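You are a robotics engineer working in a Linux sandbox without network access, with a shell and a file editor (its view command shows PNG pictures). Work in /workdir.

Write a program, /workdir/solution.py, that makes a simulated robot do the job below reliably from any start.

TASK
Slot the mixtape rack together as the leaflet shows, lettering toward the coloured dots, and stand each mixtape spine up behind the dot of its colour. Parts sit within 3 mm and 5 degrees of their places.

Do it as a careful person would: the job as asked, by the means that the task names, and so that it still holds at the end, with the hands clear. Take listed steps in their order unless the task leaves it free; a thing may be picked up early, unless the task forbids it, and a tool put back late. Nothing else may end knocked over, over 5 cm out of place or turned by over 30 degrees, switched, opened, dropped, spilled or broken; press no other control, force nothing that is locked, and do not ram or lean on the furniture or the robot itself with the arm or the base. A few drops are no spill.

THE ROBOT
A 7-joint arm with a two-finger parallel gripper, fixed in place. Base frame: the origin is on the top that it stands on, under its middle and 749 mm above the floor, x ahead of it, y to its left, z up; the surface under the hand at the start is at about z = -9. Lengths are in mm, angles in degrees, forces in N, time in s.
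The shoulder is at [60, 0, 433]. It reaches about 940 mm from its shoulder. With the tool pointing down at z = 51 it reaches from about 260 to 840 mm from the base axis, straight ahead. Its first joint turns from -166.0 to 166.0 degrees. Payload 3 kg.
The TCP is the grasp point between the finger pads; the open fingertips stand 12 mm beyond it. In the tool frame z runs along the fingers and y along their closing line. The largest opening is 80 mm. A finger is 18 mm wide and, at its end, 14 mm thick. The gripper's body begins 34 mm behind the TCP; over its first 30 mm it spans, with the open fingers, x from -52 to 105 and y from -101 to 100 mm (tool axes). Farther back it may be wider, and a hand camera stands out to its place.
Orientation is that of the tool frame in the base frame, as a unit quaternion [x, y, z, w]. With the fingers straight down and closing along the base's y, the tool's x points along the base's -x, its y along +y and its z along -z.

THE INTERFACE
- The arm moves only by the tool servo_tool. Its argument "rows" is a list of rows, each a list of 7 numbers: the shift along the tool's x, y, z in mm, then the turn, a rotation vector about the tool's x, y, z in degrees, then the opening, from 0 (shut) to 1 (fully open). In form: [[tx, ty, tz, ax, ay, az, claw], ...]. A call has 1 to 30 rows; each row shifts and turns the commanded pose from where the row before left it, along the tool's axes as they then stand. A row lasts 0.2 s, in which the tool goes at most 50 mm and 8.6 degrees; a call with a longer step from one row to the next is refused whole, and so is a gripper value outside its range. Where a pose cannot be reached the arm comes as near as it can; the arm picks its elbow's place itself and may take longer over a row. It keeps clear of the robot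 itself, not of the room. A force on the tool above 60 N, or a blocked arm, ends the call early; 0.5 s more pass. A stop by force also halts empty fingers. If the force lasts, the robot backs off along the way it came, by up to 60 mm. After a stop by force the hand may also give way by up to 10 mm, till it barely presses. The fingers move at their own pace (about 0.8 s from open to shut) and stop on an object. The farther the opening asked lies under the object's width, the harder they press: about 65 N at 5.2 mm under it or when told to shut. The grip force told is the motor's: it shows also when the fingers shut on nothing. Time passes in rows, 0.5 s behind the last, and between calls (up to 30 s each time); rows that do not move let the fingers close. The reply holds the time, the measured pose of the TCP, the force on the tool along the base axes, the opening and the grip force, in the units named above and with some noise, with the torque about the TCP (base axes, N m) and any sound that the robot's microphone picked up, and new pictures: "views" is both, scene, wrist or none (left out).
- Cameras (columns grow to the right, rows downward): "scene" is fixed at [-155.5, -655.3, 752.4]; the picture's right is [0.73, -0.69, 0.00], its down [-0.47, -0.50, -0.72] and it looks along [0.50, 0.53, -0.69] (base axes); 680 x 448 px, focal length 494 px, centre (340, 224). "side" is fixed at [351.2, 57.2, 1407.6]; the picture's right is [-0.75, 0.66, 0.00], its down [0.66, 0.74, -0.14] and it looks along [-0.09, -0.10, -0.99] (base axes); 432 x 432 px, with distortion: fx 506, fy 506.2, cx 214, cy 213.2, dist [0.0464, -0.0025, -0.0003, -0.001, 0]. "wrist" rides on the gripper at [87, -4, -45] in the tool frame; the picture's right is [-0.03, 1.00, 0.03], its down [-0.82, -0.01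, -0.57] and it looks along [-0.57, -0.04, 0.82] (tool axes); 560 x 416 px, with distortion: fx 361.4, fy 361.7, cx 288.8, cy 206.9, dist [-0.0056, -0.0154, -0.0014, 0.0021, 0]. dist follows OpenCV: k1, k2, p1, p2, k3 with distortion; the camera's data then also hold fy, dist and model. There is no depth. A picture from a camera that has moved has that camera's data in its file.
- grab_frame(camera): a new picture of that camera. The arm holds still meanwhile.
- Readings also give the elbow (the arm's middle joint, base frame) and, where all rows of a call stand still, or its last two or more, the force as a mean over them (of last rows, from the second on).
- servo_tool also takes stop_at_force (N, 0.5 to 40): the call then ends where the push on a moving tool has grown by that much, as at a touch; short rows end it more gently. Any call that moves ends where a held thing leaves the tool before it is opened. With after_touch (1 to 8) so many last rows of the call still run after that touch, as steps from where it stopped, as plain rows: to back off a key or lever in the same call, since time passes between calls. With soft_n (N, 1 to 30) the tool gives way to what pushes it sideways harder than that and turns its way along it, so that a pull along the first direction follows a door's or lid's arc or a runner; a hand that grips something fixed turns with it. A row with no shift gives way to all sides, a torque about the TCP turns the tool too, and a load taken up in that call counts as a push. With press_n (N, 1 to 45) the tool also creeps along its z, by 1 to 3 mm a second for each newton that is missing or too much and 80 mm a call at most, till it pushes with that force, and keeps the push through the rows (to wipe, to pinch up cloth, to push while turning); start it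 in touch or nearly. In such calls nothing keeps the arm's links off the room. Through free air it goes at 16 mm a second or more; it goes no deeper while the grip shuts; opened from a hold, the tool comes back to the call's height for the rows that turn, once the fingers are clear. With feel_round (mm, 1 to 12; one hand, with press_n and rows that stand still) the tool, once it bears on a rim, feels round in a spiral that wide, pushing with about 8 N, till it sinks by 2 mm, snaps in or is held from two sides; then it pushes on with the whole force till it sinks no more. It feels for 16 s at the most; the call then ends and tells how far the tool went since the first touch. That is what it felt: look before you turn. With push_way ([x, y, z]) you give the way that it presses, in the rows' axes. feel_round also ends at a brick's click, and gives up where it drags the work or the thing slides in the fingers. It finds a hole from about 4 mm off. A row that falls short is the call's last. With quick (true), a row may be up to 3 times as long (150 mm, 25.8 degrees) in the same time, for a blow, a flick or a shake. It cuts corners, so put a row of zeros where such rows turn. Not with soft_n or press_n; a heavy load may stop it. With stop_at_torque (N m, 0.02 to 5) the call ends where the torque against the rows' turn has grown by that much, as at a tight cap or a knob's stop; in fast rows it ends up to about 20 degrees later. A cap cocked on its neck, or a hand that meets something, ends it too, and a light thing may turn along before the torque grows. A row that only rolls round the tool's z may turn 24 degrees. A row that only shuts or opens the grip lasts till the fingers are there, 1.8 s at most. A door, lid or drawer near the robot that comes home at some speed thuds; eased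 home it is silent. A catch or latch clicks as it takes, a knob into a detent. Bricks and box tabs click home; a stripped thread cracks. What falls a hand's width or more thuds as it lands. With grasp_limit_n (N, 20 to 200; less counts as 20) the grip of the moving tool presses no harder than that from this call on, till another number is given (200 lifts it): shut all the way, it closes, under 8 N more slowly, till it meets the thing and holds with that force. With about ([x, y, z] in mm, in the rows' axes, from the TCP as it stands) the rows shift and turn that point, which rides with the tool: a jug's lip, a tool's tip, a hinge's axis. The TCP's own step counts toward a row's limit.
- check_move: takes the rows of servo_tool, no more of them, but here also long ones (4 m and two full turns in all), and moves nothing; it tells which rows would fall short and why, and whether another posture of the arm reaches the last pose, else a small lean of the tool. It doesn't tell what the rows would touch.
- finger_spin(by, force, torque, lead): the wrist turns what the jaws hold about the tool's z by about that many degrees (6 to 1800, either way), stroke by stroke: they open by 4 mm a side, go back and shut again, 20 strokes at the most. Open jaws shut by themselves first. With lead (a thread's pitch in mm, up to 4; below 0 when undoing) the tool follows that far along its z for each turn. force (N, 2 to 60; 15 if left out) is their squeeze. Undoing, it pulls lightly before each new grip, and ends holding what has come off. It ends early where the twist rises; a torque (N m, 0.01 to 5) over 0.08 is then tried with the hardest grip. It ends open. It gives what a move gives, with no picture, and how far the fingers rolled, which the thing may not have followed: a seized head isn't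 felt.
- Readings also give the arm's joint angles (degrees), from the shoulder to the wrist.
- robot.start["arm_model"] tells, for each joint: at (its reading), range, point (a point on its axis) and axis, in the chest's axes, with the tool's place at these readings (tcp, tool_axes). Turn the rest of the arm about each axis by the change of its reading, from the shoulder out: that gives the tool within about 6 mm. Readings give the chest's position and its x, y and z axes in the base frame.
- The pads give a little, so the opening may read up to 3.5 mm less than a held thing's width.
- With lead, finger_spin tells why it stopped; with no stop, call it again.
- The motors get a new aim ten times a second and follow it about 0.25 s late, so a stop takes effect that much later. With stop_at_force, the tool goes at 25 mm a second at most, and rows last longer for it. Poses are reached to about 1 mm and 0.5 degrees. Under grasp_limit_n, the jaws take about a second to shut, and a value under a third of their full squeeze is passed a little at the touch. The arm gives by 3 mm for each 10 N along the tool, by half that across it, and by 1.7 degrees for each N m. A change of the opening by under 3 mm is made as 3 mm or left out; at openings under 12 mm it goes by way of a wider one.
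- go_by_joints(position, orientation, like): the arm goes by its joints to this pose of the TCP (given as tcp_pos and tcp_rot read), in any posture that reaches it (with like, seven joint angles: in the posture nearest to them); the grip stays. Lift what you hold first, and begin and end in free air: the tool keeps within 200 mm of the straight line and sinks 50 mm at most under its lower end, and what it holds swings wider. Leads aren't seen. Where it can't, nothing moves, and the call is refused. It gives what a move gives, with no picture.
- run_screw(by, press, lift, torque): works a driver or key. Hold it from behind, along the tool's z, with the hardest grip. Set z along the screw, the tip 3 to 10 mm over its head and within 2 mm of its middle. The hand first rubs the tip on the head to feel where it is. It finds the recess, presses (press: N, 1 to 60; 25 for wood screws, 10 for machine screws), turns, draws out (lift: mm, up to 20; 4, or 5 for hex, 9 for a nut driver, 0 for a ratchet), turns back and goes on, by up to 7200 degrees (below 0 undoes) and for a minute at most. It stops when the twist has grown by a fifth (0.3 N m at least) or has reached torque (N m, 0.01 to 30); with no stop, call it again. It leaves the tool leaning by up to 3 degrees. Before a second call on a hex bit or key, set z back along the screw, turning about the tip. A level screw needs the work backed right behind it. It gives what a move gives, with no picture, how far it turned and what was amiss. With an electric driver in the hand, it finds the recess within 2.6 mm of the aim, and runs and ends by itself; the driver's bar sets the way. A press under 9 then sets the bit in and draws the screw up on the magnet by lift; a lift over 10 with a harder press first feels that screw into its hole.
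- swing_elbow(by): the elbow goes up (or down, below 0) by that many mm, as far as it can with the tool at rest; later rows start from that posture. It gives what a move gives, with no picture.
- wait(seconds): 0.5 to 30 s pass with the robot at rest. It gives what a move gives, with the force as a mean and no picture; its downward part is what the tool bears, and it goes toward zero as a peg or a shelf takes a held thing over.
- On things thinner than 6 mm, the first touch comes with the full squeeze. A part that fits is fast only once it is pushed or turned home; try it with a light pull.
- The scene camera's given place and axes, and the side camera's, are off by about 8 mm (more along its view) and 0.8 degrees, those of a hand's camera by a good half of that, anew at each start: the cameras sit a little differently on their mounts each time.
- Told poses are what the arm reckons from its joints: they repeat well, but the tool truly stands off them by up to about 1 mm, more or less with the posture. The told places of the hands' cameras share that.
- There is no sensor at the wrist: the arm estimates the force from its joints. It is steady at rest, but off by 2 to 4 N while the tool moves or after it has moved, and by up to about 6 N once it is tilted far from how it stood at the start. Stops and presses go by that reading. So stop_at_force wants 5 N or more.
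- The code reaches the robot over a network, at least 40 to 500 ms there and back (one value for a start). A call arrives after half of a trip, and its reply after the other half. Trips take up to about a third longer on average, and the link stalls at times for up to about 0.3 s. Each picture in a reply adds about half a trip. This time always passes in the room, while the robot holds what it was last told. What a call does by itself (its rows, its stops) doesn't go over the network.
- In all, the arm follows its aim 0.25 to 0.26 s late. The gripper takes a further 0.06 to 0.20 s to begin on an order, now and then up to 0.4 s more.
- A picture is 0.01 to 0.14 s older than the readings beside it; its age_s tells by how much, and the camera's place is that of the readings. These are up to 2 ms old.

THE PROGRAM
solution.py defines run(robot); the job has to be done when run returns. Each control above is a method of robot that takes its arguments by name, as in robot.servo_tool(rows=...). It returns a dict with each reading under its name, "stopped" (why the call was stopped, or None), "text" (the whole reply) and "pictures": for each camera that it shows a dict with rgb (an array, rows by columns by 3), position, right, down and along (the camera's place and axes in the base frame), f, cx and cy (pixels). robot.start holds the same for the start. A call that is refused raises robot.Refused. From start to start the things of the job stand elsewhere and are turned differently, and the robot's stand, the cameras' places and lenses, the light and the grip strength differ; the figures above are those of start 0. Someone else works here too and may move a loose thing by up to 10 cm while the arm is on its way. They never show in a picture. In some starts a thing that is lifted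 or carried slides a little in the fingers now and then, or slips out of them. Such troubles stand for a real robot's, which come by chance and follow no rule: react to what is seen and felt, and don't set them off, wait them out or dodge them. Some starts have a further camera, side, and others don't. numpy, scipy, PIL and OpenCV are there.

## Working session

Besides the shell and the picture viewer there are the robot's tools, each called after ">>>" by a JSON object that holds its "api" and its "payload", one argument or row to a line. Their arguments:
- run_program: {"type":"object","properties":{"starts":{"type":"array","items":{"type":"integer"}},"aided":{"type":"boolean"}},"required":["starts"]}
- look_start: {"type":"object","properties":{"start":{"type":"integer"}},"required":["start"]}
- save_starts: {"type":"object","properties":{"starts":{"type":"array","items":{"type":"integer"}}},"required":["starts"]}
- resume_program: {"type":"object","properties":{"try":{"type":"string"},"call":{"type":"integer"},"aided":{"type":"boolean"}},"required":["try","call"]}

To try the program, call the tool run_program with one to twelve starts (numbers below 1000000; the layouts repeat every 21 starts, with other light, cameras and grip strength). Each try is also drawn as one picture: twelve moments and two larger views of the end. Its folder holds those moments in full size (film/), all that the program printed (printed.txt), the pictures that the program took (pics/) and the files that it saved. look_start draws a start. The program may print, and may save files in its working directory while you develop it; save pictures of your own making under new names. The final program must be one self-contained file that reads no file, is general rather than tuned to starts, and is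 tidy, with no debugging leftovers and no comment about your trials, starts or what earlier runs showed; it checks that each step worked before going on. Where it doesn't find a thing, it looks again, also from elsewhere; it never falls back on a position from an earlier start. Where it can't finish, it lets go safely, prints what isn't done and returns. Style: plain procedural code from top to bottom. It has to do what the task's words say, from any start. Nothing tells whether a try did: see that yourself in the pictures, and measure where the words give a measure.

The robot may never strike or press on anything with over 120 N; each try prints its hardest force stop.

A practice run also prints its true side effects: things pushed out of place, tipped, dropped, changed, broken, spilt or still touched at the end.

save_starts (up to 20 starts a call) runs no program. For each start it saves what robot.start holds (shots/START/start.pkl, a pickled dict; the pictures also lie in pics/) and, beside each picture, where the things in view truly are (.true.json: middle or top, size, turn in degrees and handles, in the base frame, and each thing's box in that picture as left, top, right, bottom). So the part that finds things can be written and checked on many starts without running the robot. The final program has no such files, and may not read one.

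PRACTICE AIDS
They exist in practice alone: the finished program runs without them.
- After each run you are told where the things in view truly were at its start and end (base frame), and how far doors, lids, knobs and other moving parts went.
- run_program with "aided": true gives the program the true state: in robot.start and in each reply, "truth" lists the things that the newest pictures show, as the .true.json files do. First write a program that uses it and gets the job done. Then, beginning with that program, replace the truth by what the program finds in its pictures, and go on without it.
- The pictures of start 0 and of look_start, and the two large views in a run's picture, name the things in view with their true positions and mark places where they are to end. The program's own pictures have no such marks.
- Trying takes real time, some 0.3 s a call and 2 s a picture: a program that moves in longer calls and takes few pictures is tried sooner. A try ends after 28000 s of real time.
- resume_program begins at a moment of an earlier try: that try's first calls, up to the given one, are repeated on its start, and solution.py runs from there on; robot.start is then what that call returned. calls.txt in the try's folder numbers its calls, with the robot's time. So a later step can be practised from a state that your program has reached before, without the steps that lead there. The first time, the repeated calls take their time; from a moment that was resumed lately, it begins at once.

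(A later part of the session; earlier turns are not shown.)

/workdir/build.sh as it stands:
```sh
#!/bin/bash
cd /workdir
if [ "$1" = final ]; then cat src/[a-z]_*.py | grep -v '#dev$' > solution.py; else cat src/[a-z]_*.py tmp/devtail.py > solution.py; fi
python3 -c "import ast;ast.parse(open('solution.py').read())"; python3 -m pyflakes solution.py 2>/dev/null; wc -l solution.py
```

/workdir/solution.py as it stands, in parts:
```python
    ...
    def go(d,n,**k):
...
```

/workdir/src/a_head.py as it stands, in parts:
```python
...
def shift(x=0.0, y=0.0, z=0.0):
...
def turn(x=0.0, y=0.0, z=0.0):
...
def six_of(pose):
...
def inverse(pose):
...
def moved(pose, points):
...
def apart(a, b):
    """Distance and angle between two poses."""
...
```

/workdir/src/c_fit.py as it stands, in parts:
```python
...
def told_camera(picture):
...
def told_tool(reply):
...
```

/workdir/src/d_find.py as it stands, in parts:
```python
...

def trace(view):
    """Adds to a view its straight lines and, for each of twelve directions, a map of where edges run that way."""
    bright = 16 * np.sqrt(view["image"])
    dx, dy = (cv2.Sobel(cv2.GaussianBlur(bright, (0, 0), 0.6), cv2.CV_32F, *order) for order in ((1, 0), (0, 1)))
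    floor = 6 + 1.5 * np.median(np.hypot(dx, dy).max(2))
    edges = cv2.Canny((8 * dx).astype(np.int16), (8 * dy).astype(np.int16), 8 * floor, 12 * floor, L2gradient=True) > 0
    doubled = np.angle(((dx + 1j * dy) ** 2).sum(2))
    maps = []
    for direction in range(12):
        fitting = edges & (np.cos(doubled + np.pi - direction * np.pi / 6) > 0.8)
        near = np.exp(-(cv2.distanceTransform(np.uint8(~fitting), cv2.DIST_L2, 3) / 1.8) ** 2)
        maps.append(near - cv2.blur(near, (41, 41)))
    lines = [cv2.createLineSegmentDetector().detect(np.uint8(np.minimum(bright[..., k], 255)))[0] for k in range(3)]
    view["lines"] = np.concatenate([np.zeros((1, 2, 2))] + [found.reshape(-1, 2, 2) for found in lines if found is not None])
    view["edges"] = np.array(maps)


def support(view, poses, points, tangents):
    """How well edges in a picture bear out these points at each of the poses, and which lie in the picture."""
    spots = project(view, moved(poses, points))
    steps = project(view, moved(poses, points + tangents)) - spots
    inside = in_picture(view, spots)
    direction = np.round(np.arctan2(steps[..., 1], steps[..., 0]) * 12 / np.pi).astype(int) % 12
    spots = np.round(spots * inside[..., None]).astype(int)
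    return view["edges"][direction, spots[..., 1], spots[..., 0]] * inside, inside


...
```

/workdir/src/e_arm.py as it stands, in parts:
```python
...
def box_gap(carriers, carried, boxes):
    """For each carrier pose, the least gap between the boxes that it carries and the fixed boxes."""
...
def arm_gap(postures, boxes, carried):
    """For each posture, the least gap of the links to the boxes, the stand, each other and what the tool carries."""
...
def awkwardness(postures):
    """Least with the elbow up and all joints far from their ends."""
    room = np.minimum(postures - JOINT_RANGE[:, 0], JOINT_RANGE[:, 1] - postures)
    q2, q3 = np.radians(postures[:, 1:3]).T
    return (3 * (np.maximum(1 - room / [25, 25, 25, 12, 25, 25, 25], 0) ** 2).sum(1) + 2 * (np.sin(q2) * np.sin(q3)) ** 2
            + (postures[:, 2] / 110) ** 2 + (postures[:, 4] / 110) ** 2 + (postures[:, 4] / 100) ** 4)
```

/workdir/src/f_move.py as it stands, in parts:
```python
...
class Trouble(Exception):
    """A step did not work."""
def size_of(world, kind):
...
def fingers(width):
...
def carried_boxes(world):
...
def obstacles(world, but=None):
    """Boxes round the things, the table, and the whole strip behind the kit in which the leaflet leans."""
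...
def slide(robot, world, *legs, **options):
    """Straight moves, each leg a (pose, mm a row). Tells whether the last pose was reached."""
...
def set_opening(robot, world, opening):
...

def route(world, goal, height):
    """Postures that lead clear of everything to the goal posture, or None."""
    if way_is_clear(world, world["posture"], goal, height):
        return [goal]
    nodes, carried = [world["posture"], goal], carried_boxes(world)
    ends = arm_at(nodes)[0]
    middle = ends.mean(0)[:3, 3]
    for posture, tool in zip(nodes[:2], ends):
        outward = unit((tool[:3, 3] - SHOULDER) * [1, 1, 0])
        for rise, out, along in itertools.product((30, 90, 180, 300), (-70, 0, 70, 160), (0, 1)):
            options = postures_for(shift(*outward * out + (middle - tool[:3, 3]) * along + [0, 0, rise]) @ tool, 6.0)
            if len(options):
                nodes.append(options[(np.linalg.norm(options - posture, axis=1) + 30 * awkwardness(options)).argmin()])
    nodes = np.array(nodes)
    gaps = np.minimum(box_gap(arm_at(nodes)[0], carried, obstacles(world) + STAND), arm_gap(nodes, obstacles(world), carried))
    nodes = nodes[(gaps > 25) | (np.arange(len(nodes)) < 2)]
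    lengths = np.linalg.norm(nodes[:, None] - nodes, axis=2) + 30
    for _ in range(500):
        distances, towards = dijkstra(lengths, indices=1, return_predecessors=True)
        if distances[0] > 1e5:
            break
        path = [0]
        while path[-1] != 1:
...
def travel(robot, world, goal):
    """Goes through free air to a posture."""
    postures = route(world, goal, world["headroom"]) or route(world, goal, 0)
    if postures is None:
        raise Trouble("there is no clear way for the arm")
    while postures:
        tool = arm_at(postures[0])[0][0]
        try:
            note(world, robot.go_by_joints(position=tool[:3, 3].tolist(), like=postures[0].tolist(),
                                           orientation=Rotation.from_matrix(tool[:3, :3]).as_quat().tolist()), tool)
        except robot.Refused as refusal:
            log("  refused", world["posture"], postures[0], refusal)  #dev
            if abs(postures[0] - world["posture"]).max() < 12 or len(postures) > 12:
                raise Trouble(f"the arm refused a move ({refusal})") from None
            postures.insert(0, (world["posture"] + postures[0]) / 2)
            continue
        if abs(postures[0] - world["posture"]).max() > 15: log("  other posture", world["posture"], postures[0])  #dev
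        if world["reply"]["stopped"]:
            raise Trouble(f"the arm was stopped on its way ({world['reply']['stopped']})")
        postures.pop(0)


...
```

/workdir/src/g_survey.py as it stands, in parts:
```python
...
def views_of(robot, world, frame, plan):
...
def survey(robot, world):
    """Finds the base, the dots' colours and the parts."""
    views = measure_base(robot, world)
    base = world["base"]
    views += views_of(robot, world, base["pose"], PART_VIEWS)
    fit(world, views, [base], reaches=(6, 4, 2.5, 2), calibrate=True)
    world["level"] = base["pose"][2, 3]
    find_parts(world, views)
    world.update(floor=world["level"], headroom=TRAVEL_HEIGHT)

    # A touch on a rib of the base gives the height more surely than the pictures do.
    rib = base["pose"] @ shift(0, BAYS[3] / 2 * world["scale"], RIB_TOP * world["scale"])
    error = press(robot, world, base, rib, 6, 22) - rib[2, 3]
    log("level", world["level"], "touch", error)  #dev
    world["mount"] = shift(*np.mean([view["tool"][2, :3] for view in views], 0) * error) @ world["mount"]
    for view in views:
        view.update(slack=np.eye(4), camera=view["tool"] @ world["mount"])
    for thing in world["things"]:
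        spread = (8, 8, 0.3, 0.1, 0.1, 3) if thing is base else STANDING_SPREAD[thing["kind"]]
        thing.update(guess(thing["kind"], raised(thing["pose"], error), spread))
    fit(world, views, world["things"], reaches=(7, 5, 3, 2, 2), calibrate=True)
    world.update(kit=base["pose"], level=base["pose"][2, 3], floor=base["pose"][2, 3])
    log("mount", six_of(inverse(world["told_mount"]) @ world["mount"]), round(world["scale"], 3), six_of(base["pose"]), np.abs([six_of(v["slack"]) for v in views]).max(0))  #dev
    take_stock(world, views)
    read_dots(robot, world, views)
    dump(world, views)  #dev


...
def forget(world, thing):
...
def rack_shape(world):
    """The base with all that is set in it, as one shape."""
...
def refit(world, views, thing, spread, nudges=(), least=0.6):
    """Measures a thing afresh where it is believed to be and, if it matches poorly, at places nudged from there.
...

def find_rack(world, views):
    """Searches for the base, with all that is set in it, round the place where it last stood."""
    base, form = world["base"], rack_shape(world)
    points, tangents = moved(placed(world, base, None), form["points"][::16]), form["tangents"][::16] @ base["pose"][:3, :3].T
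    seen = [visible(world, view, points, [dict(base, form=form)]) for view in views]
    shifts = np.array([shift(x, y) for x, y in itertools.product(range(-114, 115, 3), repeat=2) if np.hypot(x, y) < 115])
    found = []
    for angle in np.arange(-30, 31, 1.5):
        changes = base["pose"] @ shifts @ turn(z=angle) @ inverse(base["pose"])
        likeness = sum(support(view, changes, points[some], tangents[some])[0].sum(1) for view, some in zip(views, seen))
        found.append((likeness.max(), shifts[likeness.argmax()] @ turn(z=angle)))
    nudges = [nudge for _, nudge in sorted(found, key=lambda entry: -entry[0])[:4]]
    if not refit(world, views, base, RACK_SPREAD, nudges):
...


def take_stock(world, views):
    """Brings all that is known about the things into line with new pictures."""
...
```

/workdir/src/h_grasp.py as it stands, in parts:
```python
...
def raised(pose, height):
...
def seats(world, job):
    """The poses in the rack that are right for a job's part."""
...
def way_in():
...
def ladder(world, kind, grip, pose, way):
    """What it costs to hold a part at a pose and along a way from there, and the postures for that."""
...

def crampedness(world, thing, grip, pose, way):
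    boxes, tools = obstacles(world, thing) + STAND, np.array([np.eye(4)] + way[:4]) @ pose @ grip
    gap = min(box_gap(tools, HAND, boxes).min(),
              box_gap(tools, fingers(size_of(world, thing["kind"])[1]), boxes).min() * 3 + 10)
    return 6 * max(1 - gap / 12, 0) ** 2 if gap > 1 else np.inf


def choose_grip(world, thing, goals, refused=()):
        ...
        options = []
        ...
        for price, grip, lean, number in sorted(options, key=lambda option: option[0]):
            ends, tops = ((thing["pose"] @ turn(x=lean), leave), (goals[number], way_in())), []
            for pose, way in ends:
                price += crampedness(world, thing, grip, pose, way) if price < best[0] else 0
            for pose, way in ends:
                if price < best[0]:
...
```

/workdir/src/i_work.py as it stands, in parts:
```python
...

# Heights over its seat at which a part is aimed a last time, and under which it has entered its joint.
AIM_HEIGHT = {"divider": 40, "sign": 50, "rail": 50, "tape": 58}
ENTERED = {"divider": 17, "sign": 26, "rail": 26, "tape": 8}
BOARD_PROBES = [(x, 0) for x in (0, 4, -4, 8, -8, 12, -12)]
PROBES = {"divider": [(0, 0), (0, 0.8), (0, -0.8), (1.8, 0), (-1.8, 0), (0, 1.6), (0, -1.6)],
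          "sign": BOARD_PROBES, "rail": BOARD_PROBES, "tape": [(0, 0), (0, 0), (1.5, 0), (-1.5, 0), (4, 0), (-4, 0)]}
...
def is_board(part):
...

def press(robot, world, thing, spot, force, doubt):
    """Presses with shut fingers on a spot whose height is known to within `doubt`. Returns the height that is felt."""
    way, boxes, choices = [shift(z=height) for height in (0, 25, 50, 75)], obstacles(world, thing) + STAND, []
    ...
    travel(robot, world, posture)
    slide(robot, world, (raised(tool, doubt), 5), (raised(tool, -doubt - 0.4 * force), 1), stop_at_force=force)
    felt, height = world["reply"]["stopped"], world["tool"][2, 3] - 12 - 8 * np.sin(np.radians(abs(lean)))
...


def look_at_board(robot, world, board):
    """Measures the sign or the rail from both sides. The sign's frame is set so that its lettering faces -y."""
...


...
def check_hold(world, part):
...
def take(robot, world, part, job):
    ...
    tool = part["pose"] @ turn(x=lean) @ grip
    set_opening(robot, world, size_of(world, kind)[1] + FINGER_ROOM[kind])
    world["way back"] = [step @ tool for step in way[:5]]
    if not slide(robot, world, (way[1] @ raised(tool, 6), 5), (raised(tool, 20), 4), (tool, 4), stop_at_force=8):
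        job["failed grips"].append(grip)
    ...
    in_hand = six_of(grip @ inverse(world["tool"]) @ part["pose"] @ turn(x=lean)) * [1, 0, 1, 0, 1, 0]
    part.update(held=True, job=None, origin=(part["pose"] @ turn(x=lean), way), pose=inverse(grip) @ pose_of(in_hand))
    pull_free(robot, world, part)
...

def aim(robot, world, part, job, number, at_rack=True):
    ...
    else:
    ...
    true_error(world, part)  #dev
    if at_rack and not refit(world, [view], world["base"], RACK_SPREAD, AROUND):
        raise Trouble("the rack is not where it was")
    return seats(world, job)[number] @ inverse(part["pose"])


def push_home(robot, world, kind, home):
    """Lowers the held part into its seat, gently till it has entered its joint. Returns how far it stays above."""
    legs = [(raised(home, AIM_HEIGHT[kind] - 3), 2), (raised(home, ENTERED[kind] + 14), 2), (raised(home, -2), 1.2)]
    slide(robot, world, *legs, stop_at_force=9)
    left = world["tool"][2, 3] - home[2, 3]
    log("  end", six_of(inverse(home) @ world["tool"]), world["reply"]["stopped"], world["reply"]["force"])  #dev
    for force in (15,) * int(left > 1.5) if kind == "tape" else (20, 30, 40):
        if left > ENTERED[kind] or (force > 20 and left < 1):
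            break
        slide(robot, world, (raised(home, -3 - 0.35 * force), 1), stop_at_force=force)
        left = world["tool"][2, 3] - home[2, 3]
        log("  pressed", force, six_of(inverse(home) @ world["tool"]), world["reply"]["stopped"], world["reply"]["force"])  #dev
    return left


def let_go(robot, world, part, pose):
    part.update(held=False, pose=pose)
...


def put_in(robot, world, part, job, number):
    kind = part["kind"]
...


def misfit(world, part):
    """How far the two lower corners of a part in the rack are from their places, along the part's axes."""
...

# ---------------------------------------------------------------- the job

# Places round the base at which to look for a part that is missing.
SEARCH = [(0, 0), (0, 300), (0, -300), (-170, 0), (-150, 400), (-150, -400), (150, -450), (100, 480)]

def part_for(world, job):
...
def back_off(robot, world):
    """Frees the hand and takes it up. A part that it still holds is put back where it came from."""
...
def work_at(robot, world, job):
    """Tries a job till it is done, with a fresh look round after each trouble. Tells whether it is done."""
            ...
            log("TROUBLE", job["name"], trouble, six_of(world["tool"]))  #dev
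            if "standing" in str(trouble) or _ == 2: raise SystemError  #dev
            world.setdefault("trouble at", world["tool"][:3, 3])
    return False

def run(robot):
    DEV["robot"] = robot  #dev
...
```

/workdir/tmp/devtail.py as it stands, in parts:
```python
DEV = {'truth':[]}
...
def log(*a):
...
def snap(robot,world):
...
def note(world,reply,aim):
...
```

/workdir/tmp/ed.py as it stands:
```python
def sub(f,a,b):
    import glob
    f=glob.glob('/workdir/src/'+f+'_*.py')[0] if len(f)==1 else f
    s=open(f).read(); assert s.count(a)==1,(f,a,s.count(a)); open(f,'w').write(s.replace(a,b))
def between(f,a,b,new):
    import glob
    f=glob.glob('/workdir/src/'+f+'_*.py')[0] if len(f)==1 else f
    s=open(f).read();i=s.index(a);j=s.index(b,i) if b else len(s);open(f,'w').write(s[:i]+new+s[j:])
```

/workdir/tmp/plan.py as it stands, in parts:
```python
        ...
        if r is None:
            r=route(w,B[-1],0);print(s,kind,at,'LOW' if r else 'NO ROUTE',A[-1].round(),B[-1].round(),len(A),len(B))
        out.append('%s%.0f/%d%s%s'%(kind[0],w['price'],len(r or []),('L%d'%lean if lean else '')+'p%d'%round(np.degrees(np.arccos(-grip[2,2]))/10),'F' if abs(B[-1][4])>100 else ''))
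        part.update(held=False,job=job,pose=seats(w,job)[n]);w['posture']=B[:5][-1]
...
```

```bash
cd /workdir && python3 - <<'EOF'
exec(open('tmp/ed.py').read())
# routing fallback
sub('f','''def route(world, goal, height):
    """Postures that lead clear of everything to the goal posture, or None."""''','''def route(world, goal, height, scattered=0):
    """Postures that lead clear of everything to the goal posture, or None. Scattered ones widen the search."""''')
sub('f','''    nodes = np.array(nodes)
''','''    between = np.linspace(*nodes[:2], scattered) + np.random.default_rng(0).normal(0, 18, (scattered, 7))
    nodes = np.concatenate([nodes, np.clip(between, JOINT_RANGE[:, 0] + 3, JOINT_RANGE[:, 1] - 3)])
''')
sub('f','''route(world, goal, world["headroom"]) or route(world, goal, 0)''','''route(world, goal, world["headroom"]) or route(world, goal, 0) or route(world, goal, 0, 60)''')
# grips with lean
sub('h','''def crampedness(world, thing, grip, pose, way):
    boxes, tools = obstacles(world, thing) + STAND, np.array([np.eye(4)] + way[:4]) @ pose @ grip
    gap = min(box_gap(tools, HAND, boxes).min(),
              box_gap(tools, fingers(size_of(world, thing["kind"])[1]), boxes).min() * 3 + 10)
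''','''def width_to_grip(world, kind, lean):
    """How far apart the fingers must be to get round an upright part that they will hold at a lean."""
    _, thickness, height = size_of(world, kind)
    return thickness + 2 * height * np.radians(abs(lean))


def crampedness(world, thing, grip, pose, way, lean):
    boxes, tools = obstacles(world, thing) + STAND, np.array([np.eye(4)] + way[:4]) @ pose @ grip
    gap = min(box_gap(tools, HAND, boxes).min(),
              box_gap(tools, fingers(width_to_grip(world, thing["kind"], lean)), boxes).min() * 3 + 10)
''')
sub('h','''            ends, tops = ((thing["pose"] @ turn(x=lean), leave), (goals[number], way_in())), []
            for pose, way in ends:
                price += crampedness(world, thing, grip, pose, way) if price < best[0] else 0
            for pose, way in ends:''','''            ends, tops = ((thing["pose"] @ turn(x=lean), leave, lean), (goals[number], way_in(), 0)), []
            for end in ends:
                price += crampedness(world, thing, grip, *end) if price < best[0] else 0
            for pose, way, _ in ends:''')
sub('i','''    set_opening(robot, world, size_of(world, kind)[1] + FINGER_ROOM[kind])
    world["way back"] = [step @ tool for step in way[:5]]
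    if not slide(robot, world, (way[1] @ raised(tool, 6), 5), (raised(tool, 20), 4), (tool, 4), stop_at_force=8):''',
'''    set_opening(robot, world, width_to_grip(world, kind, lean) + FINGER_ROOM[kind])
    world["way back"] = [step @ tool for step in way[:5]]
    if not (slide(robot, world, (way[1] @ raised(tool, 12), 5), stop_at_force=8)
            and lower(robot, world, tool, (27, 22, 0), 8, 4)):''')
sub('i','''def press(robot''','''def lower(robot, world, pose, heights, force, pace=1.2):
    """Lowers the tool in stages over a pose, each making up for the error of the last. Tells whether it got there."""
    for height in heights:
        world["aim"] = world["tool"]
        if not slide(robot, world, (raised(pose, height), pace), stop_at_force=force):
            return False
    return True


def press(robot''')
between('i','    slide(robot, world, (raised(tool, doubt), 5)','def look_at_board','''    slide(robot, world, (raised(tool, doubt + 4), 5), stop_at_force=12)
    felt = [np.inf]
    while len(felt) < 6 and not (len(felt) > 1 and abs(felt[-1] - felt[-2]) < 0.7):
        if lower(robot, world, tool, [-doubt - 0.4 * force], force, 1) or not world["reply"]["stopped"]:
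            felt.append(np.inf)
            break
        felt.append(world["tool"][2, 3] - tool[2, 3])
        slide(robot, world, (raised(tool, felt[-1] + 3), 2))
    log("  felt", np.array(felt))  #dev
    slide(robot, world, (raised(tool, 75), 15))
    if felt[-1] > doubt + 2:
        raise Trouble("the fingers did not meet the spot where it was seen")
    return felt[-1] - 8 * np.sin(np.radians(abs(lean)))


''')
sub('i','Returns the height that is felt."""','Returns how much higher it is felt."""')
sub('g','error = press(robot, world, base, rib, 6, 22) - rib[2, 3]','error = press(robot, world, base, rib, 8, 22)')
# rack search
sub('g','''    """Searches for the base, with all that is set in it, round the place where it last stood."""
    base, form = world["base"], rack_shape(world)
''','''    """Measures the base, with all that is set in it, and searches round its place if it matches poorly there."""
    base = world["base"]
    if refit(world, views, base, RACK_SPREAD, AROUND, 0.77) is not False:
        return
    trace(views)
    form = rack_shape(world)
''')
sub('g','''    for view in views:
        if "edges" not in view:
            trace(view)
    if refit(world, views, world["base"], RACK_SPREAD, AROUND) is False:
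        find_rack(world, views)
    for part in world["things"][1:]:
        spread, least = (SEATED_SPREAD, 0.6) if part.get("job") else (STANDING_SPREAD, 0.82)
        if not part["held"] and refit(world, views, part, spread[part["kind"]], least=least) is False:
            forget(world, part)
''','''    find_rack(world, views)
    for part in world["things"][1:]:
        spread, least = (SEATED_SPREAD, 0.45) if part.get("job") else (STANDING_SPREAD, 0.82)
        if not part["held"] and refit(world, views, part, spread[part["kind"]], least=least) is False:
            forget(world, part)
''')
sub('d','''    for view in views:
        if "edges" not in view:
            trace(view)
''','''    trace(views)
''')
between('d','def trace(view)','def support','''def trace(views):
    """Adds to each view its straight lines and, for each of twelve directions, a map of where edges run that way."""
    for view in [view for view in views if "edges" not in view]:
        bright = 16 * np.sqrt(view["image"])
        dx, dy = (cv2.Sobel(cv2.GaussianBlur(bright, (0, 0), 0.6), cv2.CV_32F, *order) for order in ((1, 0), (0, 1)))
        floor = 6 + 1.5 * np.median(np.hypot(dx, dy).max(2))
        edges = cv2.Canny(np.int16(8 * dx), np.int16(8 * dy), 8 * floor, 12 * floor, L2gradient=True) > 0
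        doubled = np.angle(((dx + 1j * dy) ** 2).sum(2))
        maps = []
        for direction in range(12):
            fitting = edges & (np.cos(doubled + np.pi - direction * np.pi / 6) > 0.8)
            near = np.exp(-(cv2.distanceTransform(np.uint8(~fitting), cv2.DIST_L2, 3) / 1.8) ** 2)
            maps.append(near - cv2.blur(near, (41, 41)))
        lines = [cv2.createLineSegmentDetector().detect(np.uint8(np.minimum(bright[..., k], 255)))[0] for k in range(3)]
        lines = [found.reshape(-1, 2, 2) for found in lines if found is not None]
        view.update(edges=np.array(maps), lines=np.concatenate([np.zeros((1, 2, 2))] + lines))


''')
between('i','# Heights over its seat','BOARD_PROBES','''# Heights over its seat at which a part is aimed a last time and at which its way down is corrected.
STAGES = {"divider": (40, 31, 23, 19), "sign": (50, 41, 28, 22), "rail": (50, 41, 28, 22), "tape": (58, 52, 16, 4)}
# Heights over its seat under which a part has entered its joint, and under which it may be let go.
ENTERED = {"divider": 14.2, "sign": 26, "rail": 26, "tape": 8}
SET = {"divider": 5, "sign": 12, "rail": 12, "tape": 3.5}
''')
sub('i','''"divider": [(0, 0), (0, 0.8), (0, -0.8), (1.8, 0), (-1.8, 0), (0, 1.6), (0, -1.6)],''','''"divider": [(0, 0), (0, 0), (1.5, 0), (-1.5, 0), (0, 0.8), (0, -0.8), (3, 0), (-3, 0)],''')
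sub('i','''    if at_rack and not refit(world, [view], world["base"], RACK_SPREAD, AROUND):
        raise Trouble("the rack is not where it was")
''','''    if at_rack:
        find_rack(world, [view])
''')
between('i','def push_home','def let_go','''def push_home(robot, world, kind, home):
    """Lowers the held part into its seat, gently till it has entered its joint. Returns how far it stays above."""
    lower(robot, world, home, STAGES[kind][1:] + (-2,), 9)
    left = world["tool"][2, 3] - home[2, 3]
    log("  end", six_of(inverse(home) @ world["tool"]), world["reply"]["stopped"], world["reply"]["force"])  #dev
    for force in (15,) * int(left > 1) if kind == "tape" else (20, 30, 40):
        if left > ENTERED[kind] or (force > 20 and left < 1):
            break
        lower(robot, world, home, [-3 - 0.35 * force], force, 1)
        left = world["tool"][2, 3] - home[2, 3]
        log("  pressed", force, six_of(inverse(home) @ world["tool"]), world["reply"]["stopped"], world["reply"]["force"])  #dev
    return left


''')
between('i','def put_in','def misfit','''def bring_over(robot, world, part, job, number):
    """Carries the held part over its seat, and follows a rack that has been moved. Returns the tool's pose at the seat."""
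    for _ in range(3):
        postures = ladder(world, part["kind"], inverse(part["pose"]), seats(world, job)[number], way_in())[1]
        job["failed grips"].append(part["grip"])
        if len(postures) < 4:
            raise Trouble("this grip doesn't reach its place")
        travel(robot, world, postures[-1])
        job["failed grips"].pop()
        home = aim(robot, world, part, job, number)
        if np.linalg.norm((home - world["tool"])[:2, 3]) < 10 and apart(home, world["tool"])[1] < 5:
            return home
    raise Trouble("the rack keeps showing in other places")


def put_in(robot, world, part, job, number):
    kind = part["kind"]
    for probe in PROBES[kind]:
        home = bring_over(robot, world, part, job, number)
        top = world["tool"][2, 3] - home[2, 3]
        clear_of_sign = shift(*world["base"]["pose"][:3, 0] * -6 * (kind == "tape")) @ home
        slide(robot, world, (raised(clear_of_sign, top), 3), (raised(clear_of_sign, STAGES[kind][0]), 5), stop_at_force=9)
        home = aim(robot, world, part, job, number, kind != "tape") @ part["pose"] @ shift(*probe) @ inverse(part["pose"])
        if apart(home, clear_of_sign)[0] < 15 + np.linalg.norm(probe):
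            left = push_home(robot, world, kind, home)
            check_hold(world, part)
            if left < SET[kind]:
                part["job"] = job
                return let_go(robot, world, part, raised(seats(world, job)[number], max(left, 0)))
        slide(robot, world, (raised(world["aim"], top + home[2, 3] - world["tool"][2, 3]), 5), stop_at_force=15)
    raise Trouble("it does not go in")


''')
between('i','def misfit','# ---------------------------------------------------------------- the job','''def seat_of(world, part):
    return min(seats(world, part["job"]), key=lambda seat: apart(seat, part["pose"])[1])


def misfit(world, part):
    """How far the two lower corners of a part in the rack are from their places, along the part's axes."""
    corners = np.array([(-0.5, 0, 0), (0.5, 0, 0)]) * size_of(world, part["kind"])
    return moved(inverse(seat_of(world, part)) @ part["pose"], corners) - corners


def sits_right(world, part):
    off = misfit(world, part)
    return np.linalg.norm(off.mean(0)) < 2.7 and abs(off).max() < 3.5


def seen_in_seat(world, views, part):
    """Measures the rack and a part in it, which may stand high or aslant. Tells whether it is there."""
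    length = size_of(world, part["kind"])[0]
    tilts = [shift(z=rise) @ turn(y=side * np.degrees(2 * rise / length)) for rise in (3, 6, 10) for side in (-1, 0, 1)]
    find_rack(world, views)
    part["pose"] = seat_of(world, part)
    seen = refit(world, views, part, SEATED_SPREAD[part["kind"]], tilts)
    log("  misfit", misfit(world, part).ravel())  #dev
    return seen


def settle(robot, world, part):
    """Looks at a part that has been let go in the rack, and presses down an end of it that stands high."""
    length, _, height = size_of(world, part["kind"])
    if not is_board(part) and seen_in_seat(world, [snap(robot, world)], part) and abs(misfit(world, part)).max() < 1.6:
        return
    for force in (20, 30, 38, 38, None):
        plan = [(0, part["job"]["at"][1], 320, bearing, 36) for bearing in (-30, 30)]
        views = views_of(robot, world, world["base"]["pose"], plan)
        if not (views and seen_in_seat(world, views, part)):
            raise Trouble("it isn't seen in its place")
        off = misfit(world, part)
        if off[:, 2].max() < 1.6 or force is None:
            break
        spot = part["pose"] @ shift(0.32 * length * np.clip(off[1, 2] - off[0, 2], -1, 1), 0, height)
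        press(robot, world, part, spot, 12 if part["kind"] == "tape" else force, 6 + off[:, 2].max())
    if not sits_right(world, part):
        raise Trouble("it doesn't sit right")


''')
sub('i','''            if "standing" in str(trouble) or _ == 2: raise SystemError  #dev
''','''            if "standing" in str(trouble) or _ == 4: raise SystemError  #dev
''')
between('i','def run(robot)',None,'''def remoteness(world, job):
    """How near to the robot, or how far from it, a job's part stands. The worst need the room that the others leave."""
    part = part_for(world, job)
    return abs(np.linalg.norm((part["pose"][:3, 3] - SHOULDER)[:2]) - 500) if part else np.inf


def jobs_left(world, jobs):
    return [job for job in jobs if not any(part.get("job") is job and sits_right(world, part) for part in world["things"])]


def build(robot, world, jobs):
    """Puts the rack together in its order and fills it. Then checks it all, and mends what is amiss."""
    for _ in range(3):
        left = jobs_left(world, jobs)
        if not left or not all(work_at(robot, world, job) for job in left if job["kind"] != "tape"):
            return
        for job in sorted((job for job in left if job["kind"] == "tape"), key=lambda job: remoteness(world, job)):
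            work_at(robot, world, job)
        back_off(robot, world)
        take_stock(world, views_of(robot, world, world["base"]["pose"], RACK_VIEWS))
        log("FINAL", np.array([np.linalg.norm(misfit(world, part).mean(0)) for part in world["things"] if part.get("job")]))  #dev


def run(robot):
    DEV["robot"] = robot  #dev
    places = [("divider", f"divider {number}", (0, y)) for number, y in enumerate(SLOTS, 1)]
    places += [("sign", "the sign", (NOTCH_X, 0)), ("rail", "the front rail", (-NOTCH_X, 0))]
    places += [("tape", f"the mixtape for dot {number}", (0, y)) for number, y in enumerate(BAYS, 1)]
    jobs = [{"kind": kind, "name": name, "at": at, "failed grips": []} for kind, name, at in places]
    mount = inverse(told_tool(robot.start)) @ told_camera(robot.start["pictures"]["wrist"])
    world = {"told_mount": mount, "opening": 80}
    note(world, robot.start, told_tool(robot.start))
    for _ in range(3):
        try:
            if "dots" not in world:
                world.update(mount=mount, scale=0.97, things=[], floor=300, headroom=0)
                slide(robot, world, (raised(world["aim"], max(380 - world["aim"][2, 3], 0)), 30))
                survey(robot, world)
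            build(robot, world, jobs)
            break
        except (Trouble, robot.Refused) as trouble:
            print(f"Trouble: {trouble}")
            log("TROUBLE", trouble)  #dev
    try:
        back_off(robot, world)
    except (Trouble, robot.Refused) as trouble:
        print(f"The hand could not be taken clear: {trouble}")
    left = [job["name"] for job in jobs_left(world, jobs)]
    print("Not done: " + ", ".join(left) if left else "The rack is built and all mixtapes are in their places.")
''')
sub('i','''SEARCH = [''','''RACK_VIEWS = [(0, 90, 340, -30, 30), (0, 0, 380, 0, 10), (0, -90, 340, 30, 30)]
SEARCH = [''')
EOF
./build.sh; SEED=100 python3 tmp/plan.py 11 13 3 6 8 15
```

```text
1530 solution.py
11 18 d2/1p0 d3/1p1 d4/1p1 d4/1p1 s1/2p0 r0/1p0 t7/2p0 t2/2p0 t6/2p1 t1/2p0 t3/1p1 t1/2p0 t1/1p0 t1/1p0 t14/1L6p2
13 14 d1/1p0 d3/1p0 d3/1p1 d3/1p1 s2/2p0 r0/1p0 t1/1p0 t6/1p2 t4/2p1 t3/1p1 t1/2p0 t1/1p0 t11/2L3p3 t1/1p0 t4/2p1
3 tape (0, 112.17) NO ROUTE [-51.  23.  -2. 122.   1.  34. -59.] [ -90.   23.   91.  160.  129.  -31. -137.] 9 7
3 37 d6/1p2 d5/1p2 d4/1p1 d3/1p1 s2/2p0 r8/1p2 t13/2p1 t8/0p0F t7/1p1 t5/1p1 t7/2p0 t2/2p0 t2/1p0 t1/1p0 t1/1p0
6 39 d6/1p2 d5/1p2 d4/1p1 d2/1p0 s3/2p0 r9/1p0 t15/2p2 t8/2p0F t8/2p0F t5/1p1 t5/2p1 t3/2p0 t7/2p1 t1/1p0 t1/1p0
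8 32 d6/1p2 d5/1p2 d4/1p2 d3/1p1 s2/2p0 r5/1p2 t8/3p0F t9/2p1 t5/1p1 t7/2p0 t2/2p0 t2/2p0 t1/2p0 t1/1p0 t1/1p0
15 tape (0, 112.17) NO ROUTE [-69.  20.   2. 129.  -1.  31. -53.] [ -81.   24.   85.  159.  127.  -30. -113.] 9 7
15 54 d5/1p2 d6/1p2 d4/1p1 d1/1p0 s3/2p0 r12/1p3 t8/3p0F t8/0p0F t8/3p0F t12/2p0 t8/3p0F t10/2p1 t5/1p1 t3/1p0 t2/1p0
```

```bash
cd /workdir && python3 - <<'EOF'
exec(open('tmp/ed.py').read())
sub('tmp/plan.py',"r=route(w,B[-1],0);print","r=route(w,B[-1],0) or route(w,B[-1],0,60);print")
sub('tmp/plan.py',"        out.append(","        if os.environ.get('D') and w['price']>7.5: print(s,kind,at,round(w['price'],1),six_of(grip)[[0]],len(A),len(B),B[0].round(),B[-1].round(),'gap',arm_gap(B,obstacles(w),carried_boxes(w)).min().round(),arm_gap(A,obstacles(w),carried_boxes(w)).min().round(),'cramp',round(crampedness(w,part,grip,seats(w,job)[n],way_in(),0),1))\n        out.append(")
sub('i','part.update(held=True, job=None, origin','part.update(held=True, job=None, grip=grip, origin')
EOF
(D=1 SEED=100 python3 tmp/plan.py 3 15 > tmp/p1.txt &) ; sleep 2; sed -i 's|(postures\[:, 4\] / 100) \*\* 4)|6 * (abs(postures[:, 4]) > 90))|' src/e_arm.py;  D=1 SEED=100 python3 tmp/plan.py 3 15 6; cat tmp/p1.txt
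```

```text
3 rail (-61.1, 0) 7.8 [-90.] 9 7 [-65.  28.  10. 152.  16.  19.  13.] [-63.   3.   7. 158.  15.  38.  16.] gap 106.0 68.0 cramp 0
3 tape (0, 147.17000000000002) 12.2 [-21.] 9 7 [ 80.  44. -55. 161.  88.  39. -65.] [116.  49. -98. 170.  64.  57. -50.] gap 54.0 93.0 cramp 4.7
3 tape (0, 112.17) 10.0 [14.] 9 7 [ 65.  38. -49. 161.  85.  30. 109.] [106.  80. -90. 168.  79.  84. 115.] gap 62.0 97.0 cramp 0.1
3 39 d6/1p2 d5/1p2 d4/1p1 d3/1p1 s2/2p0 r8/1p2 t12/2p1 t10/3p1 t7/1p1 t5/1p1 t7/2p0 t2/2p0 t2/1p0 t1/1p0 t1/1p0
15 rail (-61.1, 0) 12.2 [-75.] 9 7 [-83.  29.  17. 159.  30.  19.   7.] [-90.  -2.  25. 167.  29.  43.  13.] gap 84.0 76.0 cramp 0
15 tape (0, 147.17000000000002) 10.1 [7.] 9 7 [ -24.   22.   15.  164.  -14.   16. -161.] [ -44.  -14.   46.  169.   21.   43. -185.] gap 80.0 121.0 cramp 4.1
15 tape (0, 112.17) 10.7 [21.] 9 7 [ 65.  38. -49. 162.  76.  40. -47.] [108.  51. -97. 170.  60.  68. -38.] gap 53.0 100.0 cramp 1.5
15 tape (0, 77.17) 10.3 [7.] 9 7 [ -35.   21.   10.  164.  -26.   17. -164.] [ -41.  -12.   27.  170.    8.   41. -188.] gap 77.0 121.0 cramp 4.1
15 tape (0, 35) 12.3 [-21.] 9 7 [ 50.  41. -49. 159.  86.  33. -68.] [ 90.  46. -95. 168.  63.  54. -53.] gap 61.0 93.0 cramp 5.0
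15 tape (0, 0) 8.5 [14.] 9 7 [ 19.  29. -29. 162.  82.  15. -77.] [ 86.  59. -93. 172.  72.  64. -65.] gap 42.0 94.0 cramp 0.2
15 tape (0, -35) 10.1 [-21.] 9 7 [-28.  22.  -9. 164.  -6.   3. -17.] [-28. -10. -12. 170. -13.  29. -14.] gap 77.0 100.0 cramp 5.0
15 52 d5/1p2 d6/1p2 d4/1p1 d1/1p0 s3/2p0 r12/1p3 t10/2p2 t11/2p2 t10/2p2 t12/2p1 t9/2p1 t10/2p1 t5/1p1 t3/1p0 t2/1p0
6 rail (-61.1, 0) 9.2 [-120.] 9 7 [-47.  30.   1. 161.   3. -11.  31.] [-36.  -1. -12. 169.  -1.  13.  34.] gap 80.0 57.0 cramp 0
6 tape (0, 147.17000000000002) 15.0 [-14.] 9 7 [  -5.   19.    8.  164.  -17.   17. -170.] [ -17.  -13.   27.  169.    8.   43. -188.] gap 79.0 92.0 cramp 3.9
6 tape (0, 112.17) 9.2 [-7.] 9 7 [  -8.   19.    4.  164.  -21.   17. -173.] [ -19.  -13.   23.  170.    4.   42. -191.] gap 77.0 119.0 cramp 3.5
6 tape (0, 77.17) 9.2 [7.] 9 7 [ -21.   20.    8.  162.  -33.   20. -170.] [ -25.  -12.   22.  169.   -1.   42. -194.] gap 80.0 121.0 cramp 3.5
6 36 d6/1p2 d5/1p2 d4/1p1 d2/1p0 s3/2p0 r9/1p0 t15/2p2 t9/2p2 t9/2p2 t5/1p1 t5/2p1 t3/2p0 t7/2p1 t1/1p0 t1/1p0
3 rail (-61.1, 0) 7.8 [-90.] 9 7 [-65.  28.  10. 152.  16.  19.  13.] [-63.   3.   7. 158.  15.  38.  16.] gap 106.0 68.0 cramp 0
3 tape (0, 147.17000000000002) 12.5 [-21.] 9 7 [ 80.  44. -55. 161.  88.  39. -65.] [116.  49. -98. 170.  64.  57. -50.] gap 54.0 93.0 cramp 4.7
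3 tape (0, 112.17) LOW [-51.  23.  -2. 122.   1.  34. -59.] [ -90.   23.   91.  160.  129.  -31. -137.] 9 7
3 tape (0, 112.17) 8.4 [7.] 9 7 [-50.  36.  46. 169.  60. -30. -71.] [ -90.   23.   91.  160.  129.  -31. -137.] gap 61.0 97.0 cramp 0.0
3 38 d6/1p2 d5/1p2 d4/1p1 d3/1p1 s2/2p0 r8/1p2 t13/2p1 t8/2p0F t7/1p1 t5/1p1 t7/2p0 t2/2p0 t2/1p0 t1/1p0 t1/1p0
15 rail (-61.1, 0) 12.2 [-75.] 9 7 [-83.  29.  17. 159.  30.  19.   7.] [-90.  -2.  25. 167.  29.  43.  13.] gap 84.0 76.0 cramp 0
15 tape (0, 147.17000000000002) 8.0 [7.] 9 7 [-37.  38.  44. 169.  57. -30. -38.] [ -75.   25.   89.  161.  125.  -31. -101.] gap 62.0 131.0 cramp 0.0
15 tape (0, 112.17) LOW [-69.  20.   2. 129.  -1.  31. -53.] [ -81.   24.   85.  159.  127.  -30. -113.] 9 7
15 tape (0, 112.17) 8.4 [-7.] 9 7 [-45.  38.  45. 167.  60. -30. -50.] [ -81.   24.   85.  159.  127.  -30. -113.] gap 71.0 102.0 cramp 0.8
15 tape (0, 77.17) 8.4 [7.] 9 7 [-52.  36.  42. 171.  52. -30. -50.] [ -93.   25.   91.  162.  124.  -31. -116.] gap 56.0 123.0 cramp 0.0
15 tape (0, 35) 12.2 [-28.] 9 7 [ 36.  33. -37. 158. 106.  20. -89.] [ 96.  43. -97. 172.  75.  45. -59.] gap 41.0 86.0 cramp 1.3
15 tape (0, 0) 7.8 [7.] 9 7 [-72.  38.  45. 167.  61. -30. -77.] [-106.   23.   85.  158.  128.  -30. -140.] gap 75.0 94.0 cramp 0.0
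15 tape (0, -35) 10.1 [-21.] 9 7 [-28.  22.  -9. 164.  -6.   3. -17.] [-28. -10. -12. 170. -13.  29. -14.] gap 77.0 100.0 cramp 5.0
15 54 d5/1p2 d6/1p2 d4/1p1 d1/1p0 s3/2p0 r12/1p3 t8/3p0F t8/2p0F t8/3p0F t12/2p0 t8/3p0F t10/2p1 t5/1p1 t3/1p0 t2/1p0
```

```bash
cd /workdir && ./build.sh
```

```text
1530 solution.py
```

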